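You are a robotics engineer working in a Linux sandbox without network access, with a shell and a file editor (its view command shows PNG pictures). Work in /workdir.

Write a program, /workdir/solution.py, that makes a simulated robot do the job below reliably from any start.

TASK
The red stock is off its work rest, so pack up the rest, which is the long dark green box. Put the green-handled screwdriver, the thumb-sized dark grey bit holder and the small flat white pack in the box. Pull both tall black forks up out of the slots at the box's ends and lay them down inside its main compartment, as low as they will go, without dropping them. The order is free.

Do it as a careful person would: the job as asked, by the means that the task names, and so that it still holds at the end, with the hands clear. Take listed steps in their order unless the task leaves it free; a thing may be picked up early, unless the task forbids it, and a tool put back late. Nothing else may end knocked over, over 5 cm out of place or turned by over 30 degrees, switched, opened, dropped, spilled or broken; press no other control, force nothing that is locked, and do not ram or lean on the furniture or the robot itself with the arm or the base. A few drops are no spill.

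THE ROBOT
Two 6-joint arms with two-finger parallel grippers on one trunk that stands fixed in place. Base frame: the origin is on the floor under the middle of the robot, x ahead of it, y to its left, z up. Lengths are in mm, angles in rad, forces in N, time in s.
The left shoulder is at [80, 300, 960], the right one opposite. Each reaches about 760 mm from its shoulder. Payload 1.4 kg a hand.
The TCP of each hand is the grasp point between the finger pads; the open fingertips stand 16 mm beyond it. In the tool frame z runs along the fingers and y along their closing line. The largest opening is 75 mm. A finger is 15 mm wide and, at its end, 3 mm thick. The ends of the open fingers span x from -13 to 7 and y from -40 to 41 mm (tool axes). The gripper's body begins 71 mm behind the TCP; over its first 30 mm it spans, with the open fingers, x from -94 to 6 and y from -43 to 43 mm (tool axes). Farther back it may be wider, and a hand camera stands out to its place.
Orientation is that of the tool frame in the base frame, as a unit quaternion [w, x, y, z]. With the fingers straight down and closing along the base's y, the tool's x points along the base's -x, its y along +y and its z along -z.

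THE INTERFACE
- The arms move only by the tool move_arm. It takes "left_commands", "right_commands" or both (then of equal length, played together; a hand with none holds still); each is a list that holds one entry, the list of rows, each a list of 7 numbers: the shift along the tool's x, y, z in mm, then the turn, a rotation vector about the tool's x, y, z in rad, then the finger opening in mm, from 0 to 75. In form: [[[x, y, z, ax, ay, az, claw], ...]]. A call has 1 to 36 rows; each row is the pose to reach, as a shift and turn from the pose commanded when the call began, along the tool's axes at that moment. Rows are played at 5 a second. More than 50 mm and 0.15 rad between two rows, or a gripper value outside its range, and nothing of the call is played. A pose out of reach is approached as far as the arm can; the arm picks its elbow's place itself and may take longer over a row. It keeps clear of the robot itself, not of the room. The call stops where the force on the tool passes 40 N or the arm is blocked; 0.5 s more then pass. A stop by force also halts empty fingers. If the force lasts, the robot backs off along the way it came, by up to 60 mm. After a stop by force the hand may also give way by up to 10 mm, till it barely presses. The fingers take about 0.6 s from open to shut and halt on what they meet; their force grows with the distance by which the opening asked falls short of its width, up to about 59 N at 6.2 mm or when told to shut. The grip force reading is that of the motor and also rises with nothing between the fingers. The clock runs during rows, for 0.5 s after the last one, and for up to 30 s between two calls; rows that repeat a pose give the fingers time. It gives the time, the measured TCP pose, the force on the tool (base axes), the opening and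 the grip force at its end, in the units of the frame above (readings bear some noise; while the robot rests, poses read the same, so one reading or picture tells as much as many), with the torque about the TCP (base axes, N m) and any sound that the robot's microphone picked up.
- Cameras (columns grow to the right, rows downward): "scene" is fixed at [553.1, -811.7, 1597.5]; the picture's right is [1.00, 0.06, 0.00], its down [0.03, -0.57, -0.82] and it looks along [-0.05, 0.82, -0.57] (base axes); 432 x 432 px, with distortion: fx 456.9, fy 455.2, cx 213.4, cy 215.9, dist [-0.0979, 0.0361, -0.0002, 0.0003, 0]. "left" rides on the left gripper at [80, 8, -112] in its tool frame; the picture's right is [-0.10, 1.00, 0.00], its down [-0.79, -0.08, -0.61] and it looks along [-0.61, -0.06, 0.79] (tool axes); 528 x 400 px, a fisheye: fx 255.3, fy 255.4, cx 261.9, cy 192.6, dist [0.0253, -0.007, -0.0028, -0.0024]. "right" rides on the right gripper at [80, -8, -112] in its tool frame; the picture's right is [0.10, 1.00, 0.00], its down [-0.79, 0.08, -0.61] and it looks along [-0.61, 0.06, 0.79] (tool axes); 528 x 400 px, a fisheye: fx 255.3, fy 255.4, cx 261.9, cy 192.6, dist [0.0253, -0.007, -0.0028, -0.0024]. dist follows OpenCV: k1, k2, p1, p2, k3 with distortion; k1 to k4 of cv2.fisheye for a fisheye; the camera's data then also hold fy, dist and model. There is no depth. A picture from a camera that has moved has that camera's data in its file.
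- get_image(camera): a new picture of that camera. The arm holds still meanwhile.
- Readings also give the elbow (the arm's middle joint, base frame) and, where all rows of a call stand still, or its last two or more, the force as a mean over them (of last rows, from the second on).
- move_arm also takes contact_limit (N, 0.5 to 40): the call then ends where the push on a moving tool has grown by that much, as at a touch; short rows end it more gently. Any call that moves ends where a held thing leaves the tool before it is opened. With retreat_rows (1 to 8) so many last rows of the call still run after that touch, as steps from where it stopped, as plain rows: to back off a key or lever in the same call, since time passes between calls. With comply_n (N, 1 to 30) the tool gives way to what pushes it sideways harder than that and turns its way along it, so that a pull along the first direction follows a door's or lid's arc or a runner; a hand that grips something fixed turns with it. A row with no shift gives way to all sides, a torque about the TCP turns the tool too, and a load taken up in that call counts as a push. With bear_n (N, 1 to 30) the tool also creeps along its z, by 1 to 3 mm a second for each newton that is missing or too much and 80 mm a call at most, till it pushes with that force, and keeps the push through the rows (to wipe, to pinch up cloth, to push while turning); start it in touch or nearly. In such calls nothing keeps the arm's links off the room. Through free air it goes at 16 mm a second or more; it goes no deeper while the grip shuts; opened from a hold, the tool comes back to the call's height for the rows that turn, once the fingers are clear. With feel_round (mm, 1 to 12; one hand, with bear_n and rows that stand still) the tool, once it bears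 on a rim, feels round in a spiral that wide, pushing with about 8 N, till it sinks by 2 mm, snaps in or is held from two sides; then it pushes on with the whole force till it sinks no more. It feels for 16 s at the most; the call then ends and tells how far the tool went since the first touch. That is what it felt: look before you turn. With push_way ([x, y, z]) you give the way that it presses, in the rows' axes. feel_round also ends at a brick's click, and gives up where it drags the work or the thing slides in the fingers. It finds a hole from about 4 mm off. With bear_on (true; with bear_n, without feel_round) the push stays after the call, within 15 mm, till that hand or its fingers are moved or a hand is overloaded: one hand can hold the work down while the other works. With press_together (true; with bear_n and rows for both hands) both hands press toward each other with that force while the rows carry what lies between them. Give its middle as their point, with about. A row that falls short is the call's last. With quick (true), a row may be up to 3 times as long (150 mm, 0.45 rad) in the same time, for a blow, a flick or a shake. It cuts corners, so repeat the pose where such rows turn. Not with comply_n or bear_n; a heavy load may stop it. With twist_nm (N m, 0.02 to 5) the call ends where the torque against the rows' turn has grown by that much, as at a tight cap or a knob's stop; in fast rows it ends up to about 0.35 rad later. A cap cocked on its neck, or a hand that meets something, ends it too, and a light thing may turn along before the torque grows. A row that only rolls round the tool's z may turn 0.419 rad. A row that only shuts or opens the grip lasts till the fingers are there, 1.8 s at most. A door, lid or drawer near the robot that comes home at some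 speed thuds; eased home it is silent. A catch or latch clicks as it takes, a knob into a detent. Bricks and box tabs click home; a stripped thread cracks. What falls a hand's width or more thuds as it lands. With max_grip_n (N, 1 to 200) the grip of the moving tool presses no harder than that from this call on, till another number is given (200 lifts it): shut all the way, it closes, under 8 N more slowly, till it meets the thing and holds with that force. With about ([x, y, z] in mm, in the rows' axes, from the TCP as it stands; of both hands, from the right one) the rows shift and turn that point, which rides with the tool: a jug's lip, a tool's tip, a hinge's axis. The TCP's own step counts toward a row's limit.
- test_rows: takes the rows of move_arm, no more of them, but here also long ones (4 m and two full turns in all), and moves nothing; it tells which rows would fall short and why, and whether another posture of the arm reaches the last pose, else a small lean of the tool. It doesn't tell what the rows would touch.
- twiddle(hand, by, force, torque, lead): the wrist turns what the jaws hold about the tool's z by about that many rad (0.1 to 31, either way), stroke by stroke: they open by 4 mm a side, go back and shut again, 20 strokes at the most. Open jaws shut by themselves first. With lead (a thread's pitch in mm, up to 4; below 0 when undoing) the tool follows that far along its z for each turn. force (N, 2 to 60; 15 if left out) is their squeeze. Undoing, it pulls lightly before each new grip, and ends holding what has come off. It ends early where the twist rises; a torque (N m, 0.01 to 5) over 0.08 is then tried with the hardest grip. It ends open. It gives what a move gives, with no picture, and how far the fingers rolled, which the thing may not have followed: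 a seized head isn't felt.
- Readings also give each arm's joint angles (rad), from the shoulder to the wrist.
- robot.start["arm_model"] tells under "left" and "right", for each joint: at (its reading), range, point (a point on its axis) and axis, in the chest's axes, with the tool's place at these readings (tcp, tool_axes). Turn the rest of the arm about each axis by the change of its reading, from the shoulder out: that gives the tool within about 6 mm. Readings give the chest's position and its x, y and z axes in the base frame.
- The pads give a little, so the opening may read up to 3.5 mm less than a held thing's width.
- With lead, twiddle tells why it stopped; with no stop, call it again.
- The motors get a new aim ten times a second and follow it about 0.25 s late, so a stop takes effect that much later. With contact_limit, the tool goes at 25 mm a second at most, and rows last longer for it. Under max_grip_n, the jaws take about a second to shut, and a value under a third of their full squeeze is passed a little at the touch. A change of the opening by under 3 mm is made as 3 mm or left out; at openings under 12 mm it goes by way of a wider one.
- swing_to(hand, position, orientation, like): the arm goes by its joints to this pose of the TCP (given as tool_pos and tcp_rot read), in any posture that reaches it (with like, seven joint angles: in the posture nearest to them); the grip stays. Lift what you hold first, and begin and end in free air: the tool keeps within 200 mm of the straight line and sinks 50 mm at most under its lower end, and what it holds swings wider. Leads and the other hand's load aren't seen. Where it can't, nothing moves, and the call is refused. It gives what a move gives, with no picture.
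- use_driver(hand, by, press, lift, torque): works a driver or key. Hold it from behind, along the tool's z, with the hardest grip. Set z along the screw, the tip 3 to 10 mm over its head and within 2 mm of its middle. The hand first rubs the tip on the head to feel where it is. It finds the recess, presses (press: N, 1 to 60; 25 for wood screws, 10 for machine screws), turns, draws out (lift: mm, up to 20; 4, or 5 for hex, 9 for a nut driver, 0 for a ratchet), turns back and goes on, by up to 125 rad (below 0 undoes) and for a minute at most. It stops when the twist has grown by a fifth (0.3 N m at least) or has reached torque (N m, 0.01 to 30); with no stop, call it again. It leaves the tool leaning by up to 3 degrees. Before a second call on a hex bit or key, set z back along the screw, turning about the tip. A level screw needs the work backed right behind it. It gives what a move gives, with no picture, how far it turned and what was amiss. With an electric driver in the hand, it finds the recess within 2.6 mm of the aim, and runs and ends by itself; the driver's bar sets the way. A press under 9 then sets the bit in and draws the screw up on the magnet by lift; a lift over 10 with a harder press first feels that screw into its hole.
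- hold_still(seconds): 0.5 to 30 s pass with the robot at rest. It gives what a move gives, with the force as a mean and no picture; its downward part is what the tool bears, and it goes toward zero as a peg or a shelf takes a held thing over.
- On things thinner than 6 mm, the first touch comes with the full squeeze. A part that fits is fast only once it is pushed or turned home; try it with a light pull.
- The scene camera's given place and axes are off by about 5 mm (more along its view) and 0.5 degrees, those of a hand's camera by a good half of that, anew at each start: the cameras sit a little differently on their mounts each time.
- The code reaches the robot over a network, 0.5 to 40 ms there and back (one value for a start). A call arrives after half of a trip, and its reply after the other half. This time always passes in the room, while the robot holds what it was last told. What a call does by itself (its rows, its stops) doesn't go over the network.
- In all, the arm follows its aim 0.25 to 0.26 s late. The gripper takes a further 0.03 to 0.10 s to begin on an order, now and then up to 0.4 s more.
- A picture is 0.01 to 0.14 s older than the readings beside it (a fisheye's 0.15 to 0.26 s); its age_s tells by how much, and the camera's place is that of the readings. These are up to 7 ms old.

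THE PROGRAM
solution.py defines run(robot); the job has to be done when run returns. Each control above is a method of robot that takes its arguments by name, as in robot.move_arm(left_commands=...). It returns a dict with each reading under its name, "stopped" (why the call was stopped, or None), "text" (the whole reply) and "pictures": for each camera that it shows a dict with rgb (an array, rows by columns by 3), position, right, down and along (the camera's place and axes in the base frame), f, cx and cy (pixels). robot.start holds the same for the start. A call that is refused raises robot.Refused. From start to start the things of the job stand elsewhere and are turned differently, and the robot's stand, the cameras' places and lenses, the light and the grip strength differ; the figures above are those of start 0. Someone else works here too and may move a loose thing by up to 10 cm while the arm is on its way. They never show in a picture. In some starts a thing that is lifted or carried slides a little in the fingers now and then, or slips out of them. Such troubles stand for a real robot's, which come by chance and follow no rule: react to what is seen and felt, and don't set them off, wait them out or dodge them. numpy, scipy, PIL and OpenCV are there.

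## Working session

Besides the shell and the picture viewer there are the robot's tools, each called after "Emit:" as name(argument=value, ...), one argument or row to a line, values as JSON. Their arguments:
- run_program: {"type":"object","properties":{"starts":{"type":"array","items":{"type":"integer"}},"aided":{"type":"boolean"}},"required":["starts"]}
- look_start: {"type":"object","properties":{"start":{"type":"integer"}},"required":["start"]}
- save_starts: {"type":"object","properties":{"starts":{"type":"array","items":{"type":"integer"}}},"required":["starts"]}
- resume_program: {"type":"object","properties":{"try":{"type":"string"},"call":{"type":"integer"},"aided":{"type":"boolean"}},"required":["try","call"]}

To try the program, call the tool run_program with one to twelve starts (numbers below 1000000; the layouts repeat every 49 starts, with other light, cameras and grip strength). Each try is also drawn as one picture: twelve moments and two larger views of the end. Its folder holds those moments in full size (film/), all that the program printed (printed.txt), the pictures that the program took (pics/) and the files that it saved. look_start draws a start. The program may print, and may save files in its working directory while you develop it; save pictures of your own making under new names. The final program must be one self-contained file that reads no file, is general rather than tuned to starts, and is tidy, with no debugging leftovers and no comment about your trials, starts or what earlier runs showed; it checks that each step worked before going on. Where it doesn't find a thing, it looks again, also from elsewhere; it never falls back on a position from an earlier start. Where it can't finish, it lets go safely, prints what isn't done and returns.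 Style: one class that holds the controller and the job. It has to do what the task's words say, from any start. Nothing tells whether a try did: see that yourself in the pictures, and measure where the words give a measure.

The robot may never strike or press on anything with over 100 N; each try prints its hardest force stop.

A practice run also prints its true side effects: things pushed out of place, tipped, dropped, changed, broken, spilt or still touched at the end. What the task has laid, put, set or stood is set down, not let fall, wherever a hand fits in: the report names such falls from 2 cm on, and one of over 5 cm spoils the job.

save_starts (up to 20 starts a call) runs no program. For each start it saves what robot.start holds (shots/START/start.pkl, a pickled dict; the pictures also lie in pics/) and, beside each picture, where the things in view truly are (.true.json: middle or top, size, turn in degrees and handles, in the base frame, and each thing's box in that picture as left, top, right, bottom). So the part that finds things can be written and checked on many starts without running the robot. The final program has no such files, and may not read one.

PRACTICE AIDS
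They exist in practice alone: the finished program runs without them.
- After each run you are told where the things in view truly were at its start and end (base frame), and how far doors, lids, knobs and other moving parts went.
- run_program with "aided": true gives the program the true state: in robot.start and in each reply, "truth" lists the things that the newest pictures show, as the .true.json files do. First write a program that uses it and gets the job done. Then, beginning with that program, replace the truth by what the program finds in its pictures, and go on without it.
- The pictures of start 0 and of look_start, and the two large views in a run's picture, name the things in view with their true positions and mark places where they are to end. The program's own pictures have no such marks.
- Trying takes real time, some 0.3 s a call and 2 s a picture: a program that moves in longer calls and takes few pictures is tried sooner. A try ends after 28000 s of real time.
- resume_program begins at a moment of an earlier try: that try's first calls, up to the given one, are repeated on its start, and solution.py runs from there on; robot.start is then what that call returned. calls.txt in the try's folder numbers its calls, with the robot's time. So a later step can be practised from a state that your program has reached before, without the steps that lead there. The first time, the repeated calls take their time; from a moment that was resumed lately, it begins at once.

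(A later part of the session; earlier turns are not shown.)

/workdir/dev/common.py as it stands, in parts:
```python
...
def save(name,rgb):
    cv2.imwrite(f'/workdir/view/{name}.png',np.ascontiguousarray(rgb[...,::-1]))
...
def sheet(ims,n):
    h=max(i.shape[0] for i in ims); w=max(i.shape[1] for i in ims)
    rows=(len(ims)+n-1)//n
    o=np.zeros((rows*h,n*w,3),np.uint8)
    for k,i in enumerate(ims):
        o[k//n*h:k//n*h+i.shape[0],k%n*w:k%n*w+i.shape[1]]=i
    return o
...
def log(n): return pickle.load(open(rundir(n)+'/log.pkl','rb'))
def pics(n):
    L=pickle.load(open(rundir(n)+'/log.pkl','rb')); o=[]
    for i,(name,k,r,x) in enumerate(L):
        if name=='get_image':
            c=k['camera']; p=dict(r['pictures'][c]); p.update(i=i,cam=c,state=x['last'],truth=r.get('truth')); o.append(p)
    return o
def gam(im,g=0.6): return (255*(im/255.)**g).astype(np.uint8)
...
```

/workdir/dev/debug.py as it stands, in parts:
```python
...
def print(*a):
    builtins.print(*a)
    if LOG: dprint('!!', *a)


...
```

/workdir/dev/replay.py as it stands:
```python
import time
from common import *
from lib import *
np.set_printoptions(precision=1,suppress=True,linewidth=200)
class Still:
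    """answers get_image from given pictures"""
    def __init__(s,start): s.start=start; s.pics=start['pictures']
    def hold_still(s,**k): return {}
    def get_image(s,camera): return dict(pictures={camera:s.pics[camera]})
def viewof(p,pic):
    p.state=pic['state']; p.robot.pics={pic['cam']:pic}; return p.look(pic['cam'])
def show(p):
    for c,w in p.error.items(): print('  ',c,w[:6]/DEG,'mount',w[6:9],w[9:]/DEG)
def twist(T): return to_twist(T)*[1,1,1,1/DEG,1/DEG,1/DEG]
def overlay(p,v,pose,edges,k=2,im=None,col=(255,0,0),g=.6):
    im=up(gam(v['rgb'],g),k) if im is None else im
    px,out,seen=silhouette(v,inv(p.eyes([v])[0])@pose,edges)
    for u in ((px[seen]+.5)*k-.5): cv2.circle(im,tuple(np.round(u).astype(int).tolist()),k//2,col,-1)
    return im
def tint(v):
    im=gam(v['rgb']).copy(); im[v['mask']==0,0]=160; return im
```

```bash
cd /workdir; cat runs/019_start106/printed.txt; cut -c1-170 runs/019_start106/debug.txt
```

```text
restored /workdir/runs/017_start106 52
   # tool left -5.830174374887548 [ 0.  18.3  0.7  0.   8. ]
 53   12s l n 3 at [-441.4  286.1  262.4] q [-26. -26.  85.  79.  90.  -0.] F [0.7, 0.4, -0.4] w 75.0 0.0  
 54   19s l n 22 at [-29.6 106.3 139.1] q [ 12.  47.  37.  54.  90. -78.] F [-7.0, 2.2, -1.7] w 75.0 0.0  
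 55   19s hold_still {'seconds': 0.7}
 56   21s get_image {'camera': 'left'}
   # refind oil can 0.5360824742268041 [-2.6 -0.  -0.4 -0.   0.   0.1]
 57   21s l n 4 at [-20.8 106.7 129.9] q [ 12.  49.  35.  53.  90. -79.] F [-3.2, 1.4, -1.0] w 75.0 0.1  
 58   22s l n 4 at [-17.5 107.7 115.6] q [ 12.  52.  32.  54.  89. -79.] F [-8.0, 0.8, -2.4] w 75.0 0.1  
 59   23s l n 4 at [-22.  108.3  95.1] q [ 11.  52.  37.  53.  88. -78.] F [1.2, -0.7, 0.2] w 75.0 0.0  
 60   23s l n 3 at [-20.2 109.3  88.1] q [ 12.  53.  35.  54.  89. -79.] F [-6.1, 2.6, -2.4] w 75.0 0.1  
 61   23s l n 3 at [-18.1 111.4  75.8] q [ 12.  55.  35.  53.  91. -79.] F [5.2, -0.4, 2.2] w 75.0 0.0  
 62   24s l n 3 at [-14.9 111.   66. ] q [ 12.  56.  36.  52.  93. -79.] F [-5.0, 1.7, 0.2] w 75.0 0.0  
 63   25s l n 5 at [-11.  107.8  54.7] q [ 14.  58.  34.  52.  97. -79.] F [-6.5, 1.1, -0.7] w 75.0 0.1  
 64   25s l n 4 at [-5.7 99.3 47.6] q [ 15.  60.  33.  51. 100. -81.] F [-1.6, 0.8, 1.2] w 75.0 0.1  
 65   27s l n 3 at [-5.5 99.4 47.7] q [ 15.  61.  31.  52. 100. -81.] F [-6.4, 2.8, 0.1] w 60.5 30.6  
 66   28s l n 3 at [ -3.4 103.5  47.3] q [ 15.  60.  33.  50. 100. -81.] F [12.2, -5.6, 3.6] w 60.5 30.5  
 67   29s l n 3 at [ -2.2 108.9  46.6] q [ 14.  59.  36.  48.  98. -82.] F [3.8, -3.1, 1.5] w 60.5 30.2  
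 68   30s l n 4 at [ -5.8 125.   47.9] q [ 12.  59.  35.  50.  98. -82.] F [8.0, -1.7, 1.8] w 60.5 30.1  
 69   31s l n 2 at [ -5.  126.   48.4] q [ 12.  58.  38.  48.  98. -83.] F [13.0, -5.1, 2.5] w 60.5 30.3  
 70   32s l n 3 at [ -2.8 137.   47.4] q [ 11.  57.  39.  47.  97. -84.] F [7.6, -2.8, 2.1] w 60.5 30.7  
   = gun oil spray can    [ 11. 149.  42.] {'yaw': -3.0, 'tilt': 90, 'foot_top_z': [909.0, 976.0]}
   = white degreaser can  [18. -3. 38.] {'yaw': -64.0, 'tilt': 90, 'foot_top_z': [902.0, 973.0]}
 71   33s l n 2 at [ -5.  141.4  45.6] q [ 11.  57.  39.  48.  98. -84.] F [1.4, -1.2, -0.6] w 64.5 0.1  
 72   33s l n 3 at [ -6.  141.6  45.4] q [ 11.  57.  39.  48.  98. -84.] F [-0.1, -1.0, -0.1] w 75.0 0.1  
 73   38s l n 4 at [-11.3 145.4  48.6] q [ 11.  56.  39.  50.  98. -83.] F [-0.9, 0.4, -2.1] w 75.0 0.1  
 74   39s l n 5 at [-14.1 147.7  70.5] q [ 10.  55.  36.  53.  97. -82.] F [-0.7, -0.3, -2.0] w 75.0 0.0  
 75   40s l n 3 at [-17.2 152.5  81.4] q [  9.  54.  35.  54.  96. -81.] F [4.3, -1.3, 0.5] w 75.0 0.1  
 76   41s l n 3 at [-18.6 149.2  90.2] q [  9.  53.  36.  54.  95. -81.] F [-5.8, 0.6, -2.7] w 75.0 0.0  
 77   42s l n 4 at [-19.2 150.6 100.3] q [  9.  52.  36.  53.  95. -79.] F [2.3, 0.3, -0.8] w 75.0 0.1  
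 78   43s l n 4 at [-18.5 150.8 121.8] q [ 10.  51.  35.  54.  96. -78.] F [6.8, -1.1, 0.5] w 75.0 0.0  
 79   43s l n 2 at [-20.2 151.7 129. ] q [ 10.  50.  35.  54.  97. -78.] F [5.0, -0.5, -0.3] w 75.0 0.0  
 80   44s l n 3 at [-26.  149.4 137.5] q [ 10.  49.  34.  55.  98. -77.] F [-0.1, 0.6, -1.3] w 75.0 0.0  
 81   45s hold_still {'seconds': 0.7}
 82   46s get_image {'camera': 'left'}
 83   47s get_image {'camera': 'scene'}
   = green range box      [680. 110. 957.] {'yaw': -90.0, 'tilt': 0, 'foot_top_z': [900.0, 1015.0]}
   = gun oil spray can    [  9. 149.  42.] {'yaw': -3.0, 'tilt': 90, 'foot_top_z': [907.0, 977.0]}
   = oil spray button     [ 6. 70. 42.] {'now': -0.0}
   = flat black jag case  [ 76. 131.  23.] {'yaw': -90.0, 'tilt': 0, 'foot_top_z': [912.0, 934.0]}
   = white degreaser can  [18. -3. 38.] {'yaw': -64.0, 'tilt': 90, 'foot_top_z': [902.0, 973.0]}
   # tool left -15.73664606561896 [ -1.3   1.1   0.6 -42.6  -1.4]
 84   58s l n 3 at [-27.5 149.9 142.2] q [ 10.  48.  35.  55.  98. -77.] F [7.0, -1.4, 2.5] w 0.0 7.3  
 85   63s l n 10 at [ -0.3 -67.4 131.4] q [ 19.  57.  32.  29.  64. -50.] F [-7.4, 2.9, -1.0] w 0.0 6.8  
 86   63s hold_still {'seconds': 0.7}
 87   65s get_image {'camera': 'left'}
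   # refind degreaser 0.7777777777777778 [ 3.4  3.6 -0.1  0.   0.  -0.2]
 88   66s l n 5 at [  4.8 -69.  112.3] q [ 19.  58.  35.  26.  64. -50.] F [-0.2, 0.7, 1.7] w 0.0 7.0  
 89   67s l n 4 at [  5.9 -71.9  97.3] q [ 19.  59.  35.  26.  65. -49.] F [-1.8, 1.5, 0.7] w 0.0 7.2  
 90   68s l n 3 at [  7.3 -75.4  87. ] q [ 20.  61.  34.  26.  66. -48.] F [-6.1, 2.8, -1.1] w 0.0 7.2  
 91   68s l n 3 at [  9.9 -78.7  73.9] q [ 20.  62.  33.  25.  66. -48.] F [-6.6, 2.7, -0.8] w 0.0 6.6  
 92   69s l n 3 at [ 11.3 -79.9  60.7] q [ 20.  63.  34.  23.  66. -48.] F [-4.4, 2.2, -0.1] w 0.0 7.1  
 93   70s l n 3 at [ 13.5 -79.9  46.8] q [ 20.  65.  33.  24.  67. -48.] F [-15.1, 5.3, -1.9] w 0.0 6.9  
 94   71s l n 4 at [ 18.2 -80.3  44.8] q [ 19.  66.  32.  22.  64. -48.] F [-0.9, -0.1, 0.8] w 0.0 6.6  
 95   71s l n 2 at [ 18.4 -80.1  44.8] q [ 19.  66.  32.  23.  64. -49.] F [-3.0, 2.3, 1.0] w 0.0 7.3  
 96   71s l n 2 at [ 16.6 -79.5  41.1] q [ 19.  66.  32.  23.  64. -49.] F [6.9, -1.7, 1.3] w 0.0 7.0  
 97   72s l n 3 at [ 13.1 -73.2  37.4] q [ 19.  63.  40.  18.  62. -49.] F [7.4, -3.5, 2.2] w 0.0 7.3  
 98   73s l n 3 at [  9.9 -66.3  38.9] q [ 18.  61.  42.  18.  62. -49.] F [10.4, -4.0, -1.0] w 0.0 7.5  
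 99   74s l n 3 at [  5.9 -57.7  40.4] q [ 18.  59.  47.  17.  62. -49.] F [7.2, -3.2, 0.1] w 0.0 7.2  
100   75s l n 2 at [  4.5 -54.   42.6] q [ 17.  57.  49.  15.  62. -49.] F [7.5, -2.9, 1.1] w 0.0 6.8  
101   76s l n 3 at [  1.7 -47.8  44.6] q [ 17.  55.  53.  13.  61. -50.] F [8.0, -3.1, 1.3] w 0.0 7.4  
102   77s l n 3 at [ -1.6 -44.7  44.8] q [ 16.  54.  54.  13.  60. -50.] F [7.4, -4.1, 0.7] w 0.0 7.1  
103   78s l n 3 at [ -3.9 -37.7  45.8] q [ 16.  53.  57.  12.  60. -51.] F [7.5, -3.7, 1.7] w 0.0 7.4  
   = white degreaser can  [12. 18. 38.] {'yaw': -74.0, 'tilt': 90, 'foot_top_z': [903.0, 973.0]}
   = gun oil spray can    [  9. 149.  42.] {'yaw': -3.0, 'tilt': 90, 'foot_top_z': [907.0, 977.0]}
104   85s l n 4 at [ -4.3 -36.9  60.9] q [ 16.  53.  53.  17.  62. -49.] F [-6.1, 2.0, -0.9] w 0.0 7.1  
105   86s l n 3 at [ -4.2 -42.9  66.5] q [ 17.  54.  48.  22.  65. -50.] F [-6.9, 2.5, -2.2] w 0.0 7.3  
106   86s l n 4 at [ -3.7 -39.1  78.9] q [ 17.  55.  43.  27.  64. -51.] F [-7.6, 1.8, -1.9] w 0.0 6.9  
107   87s l n 4 at [ -4.1 -35.8  85.2] q [ 17.  55.  41.  29.  64. -53.] F [-1.4, 0.3, -1.8] w 0.0 6.8  
108   88s l n 5 at [ -4.  -32.1 104.6] q [ 16.  55.  38.  32.  63. -54.] F [5.3, -3.0, 1.6] w 0.0 7.1  
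109   89s l n 3 at [ -6.7 -24.6 115.6] q [ 15.  53.  38.  34.  62. -56.] F [4.3, -1.4, -0.2] w 0.0 7.4  
110   90s l n 3 at [-10.3 -20.8 123.4] q [ 15.  53.  37.  36.  61. -56.] F [14.2, -3.7, 2.8] w 0.0 7.1  
111   90s l n 3 at [-10.5 -20.7 127.6] q [ 15.  53.  36.  36.  61. -57.] F [1.4, -0.5, -0.4] w 75.0 0.0  
112   91s hold_still {'seconds': 0.7}
113   92s get_image {'camera': 'left'}
114   92s get_image {'camera': 'scene'}
   = green range box      [680. 110. 957.] {'yaw': -90.0, 'tilt': 0, 'foot_top_z': [900.0, 1015.0]}
   = white degreaser can  [12. 16. 38.] {'yaw': -74.0, 'tilt': 90, 'foot_top_z': [902.0, 973.0]}
   = oil spray button     [ 6. 70. 42.] {'now': -0.0}
   = gun oil spray can    [  9. 149.  42.] {'yaw': -3.0, 'tilt': 90, 'foot_top_z': [907.0, 977.0]}
   = flat black jag case  [ 76. 131.  23.] {'yaw': -90.0, 'tilt': 0, 'foot_top_z': [912.0, 934.0]}
115   95s l n 23 at [-440.7  283.8  260.9] q [-27. -25.  85.  79.  89.  -1.] F [3.2, -0.1, 5.1] w 75.0 0.1  
116   96s get_image {'camera': 'scene'}
   = green range box      [680. 110. 957.] {'yaw': -90.0, 'tilt': 0, 'foot_top_z': [900.0, 1015.0]}
```

```bash
cd /workdir; cd dev; cat > t64.py <<'EOF'
from replay import *
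import sys
ims=[]
for run in sys.argv[1:]:
    L=log(run); Q=pics(run)
    first=[q for q in Q if 'screwdriver' in L[q['i']][3]['own']['packed'] and q['cam']!='scene'][0]
    wide=[q for q in Q if 'wide fork' in L[q['i']][3]['own']['packed'] and q['cam']!='scene'][1]
    nar=[q for q in Q if 'narrow fork' in L[q['i']][3]['own']['packed'] and q['cam']!='scene'][1]
    ims+=[gam(q['rgb'],.55) for q in (first,wide,nar)]
    print(run,first['i'],wide['i'],nar['i'])
save('a',sheet(ims,3))
EOF
python t64.py 17:106 17:109 17:103
```

```text
17:106 193 351 403
17:109 122 307 362
17:103 119 278 330
```

View /workdir/view/a.png

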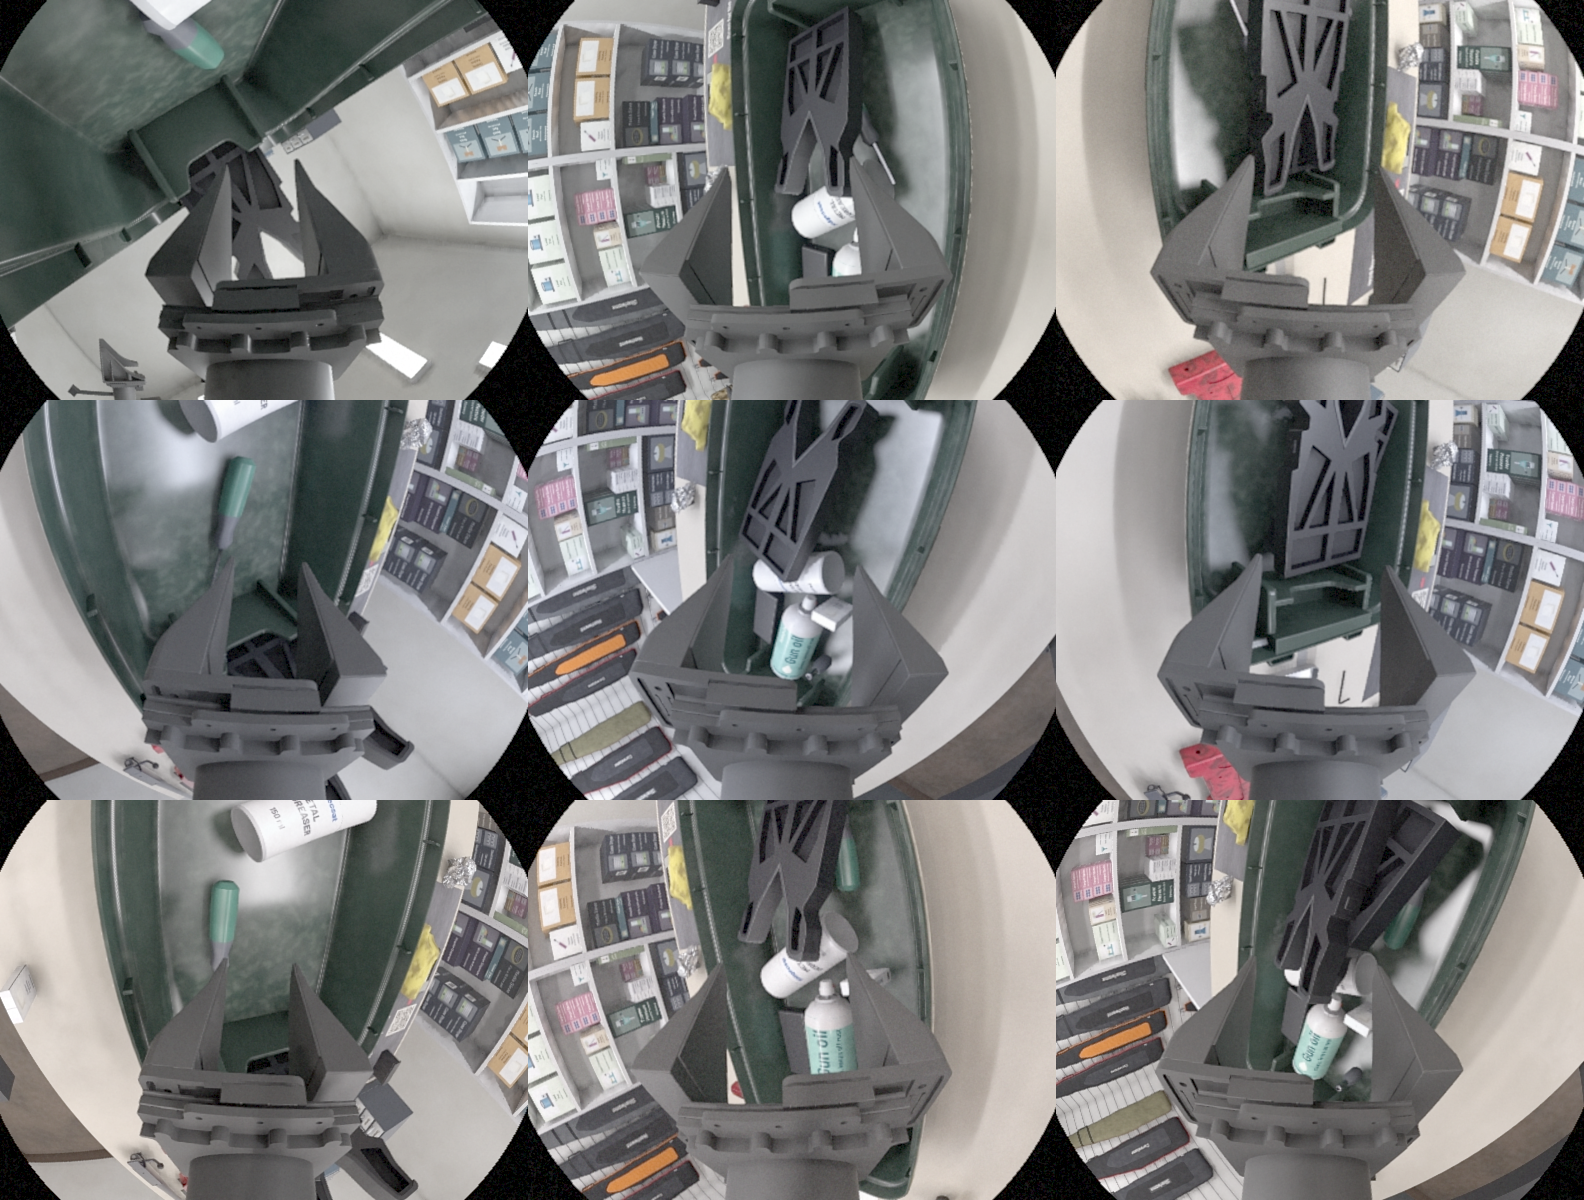

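```bash
cd /workdir/dev; sed -e 's/ims+=\[gam(q\[.rgb.\],.55) for q in (first,wide,nar)\]/ims+=[green(q["rgb"]) for q in (first,wide,nar)]/' t64.py > t65.py; sed -i 's/^ims=\[\]/def green(rgb):\n    f=cv2.GaussianBlur(255*(rgb.astype(np.float32)\/255)**.65,(0,0),1.0); g=f[...,1]-(f[...,0]+f[...,2])\/2\n    return np.dstack([np.clip(60+6*g,0,255)]*3).astype(np.uint8)\nims=[]/' t65.py; python t65.py 17:106 17:109 17:103
```

```text
17:106 193 351 403
17:109 122 307 362
17:103 119 278 330
```

View /workdir/view/a.png

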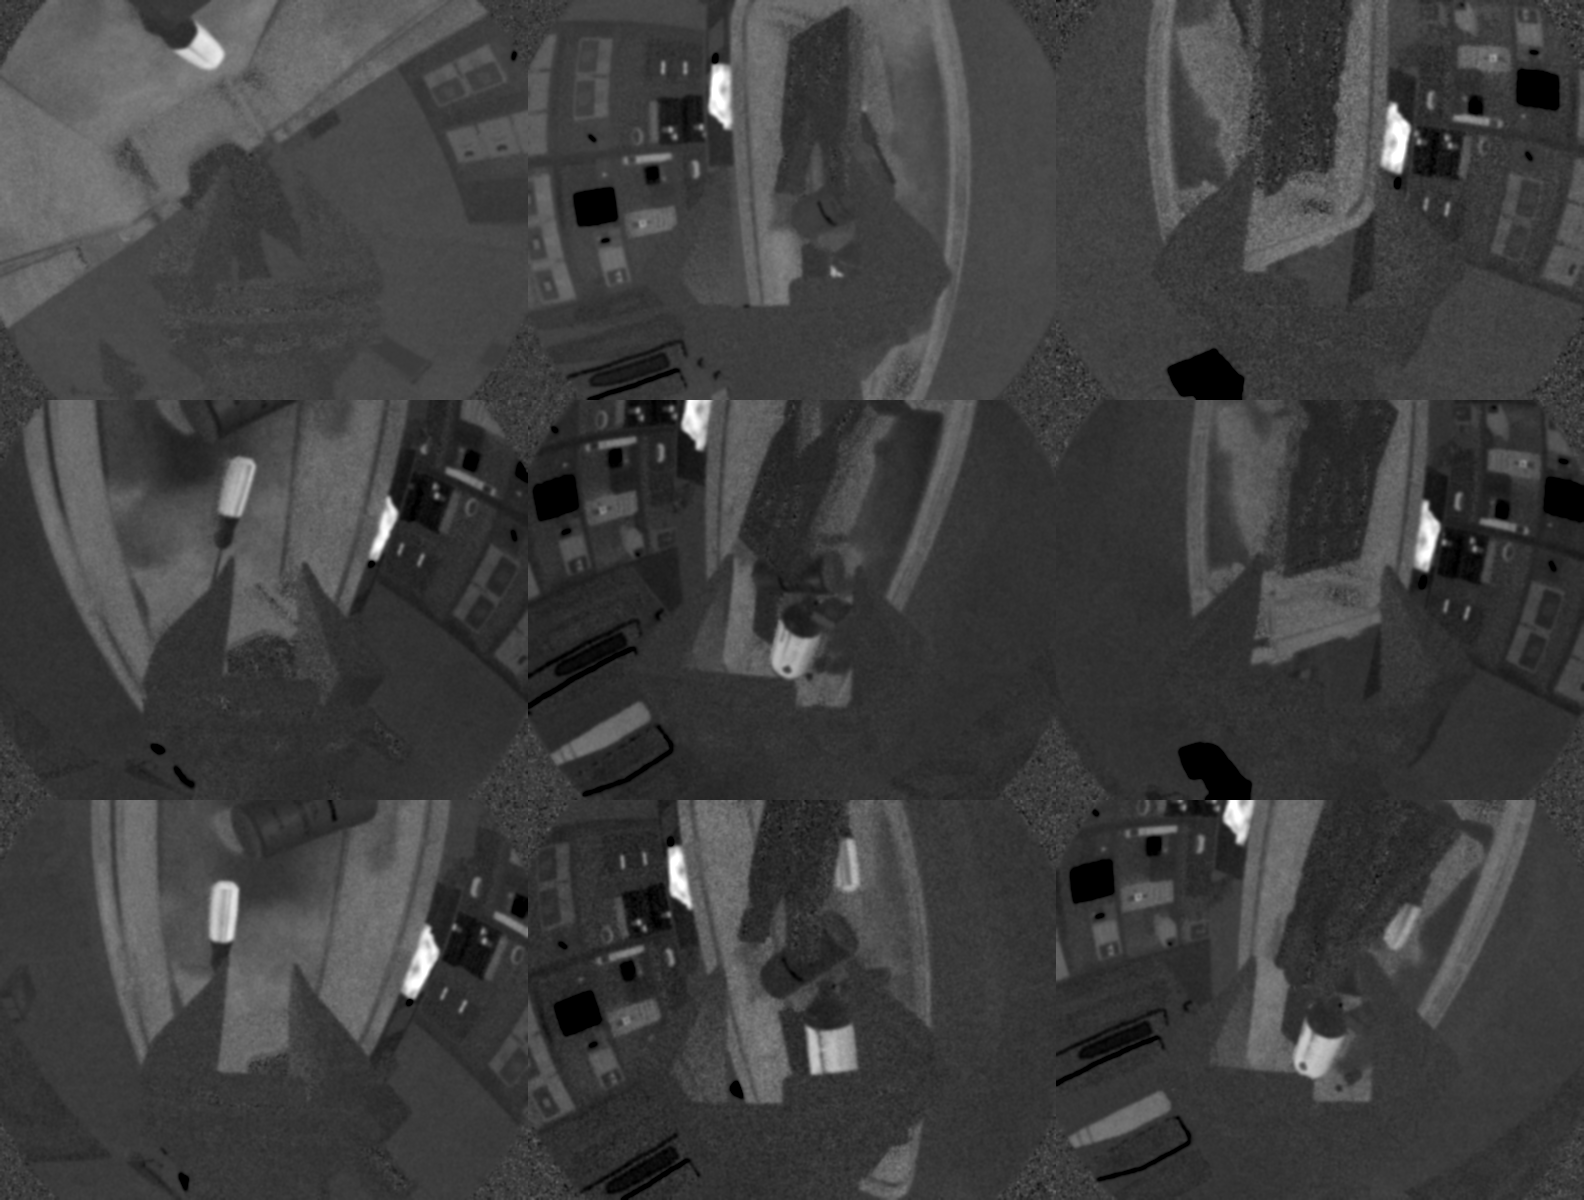

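```bash
cd /workdir; wc -l src/*.py; cat build.sh
```

```text
  145 src/base.py
   77 src/cans.py
  262 src/ctrl.py
  187 src/edges.py
  189 src/forks.py
   44 src/hands.py
   97 src/items.py
   44 src/job.py
  136 src/model.py
    4 src/run.py
  262 src/see.py
 1447 total
#!/bin/bash
# ./build.sh [dev/expN.py]: without an argument builds the final program
cd /workdir
P="src/base.py src/model.py src/edges.py src/ctrl.py src/see.py"
for f in src/hands.py src/cans.py src/forks.py src/items.py src/job.py; do [ -f $f ] && P="$P $f"; done
cat $P > dev/lib.py
if [ -n "$1" ]; then cat dev/lib.py dev/debug.py $1 > solution.py; else cat dev/lib.py src/run.py > solution.py; fi
```

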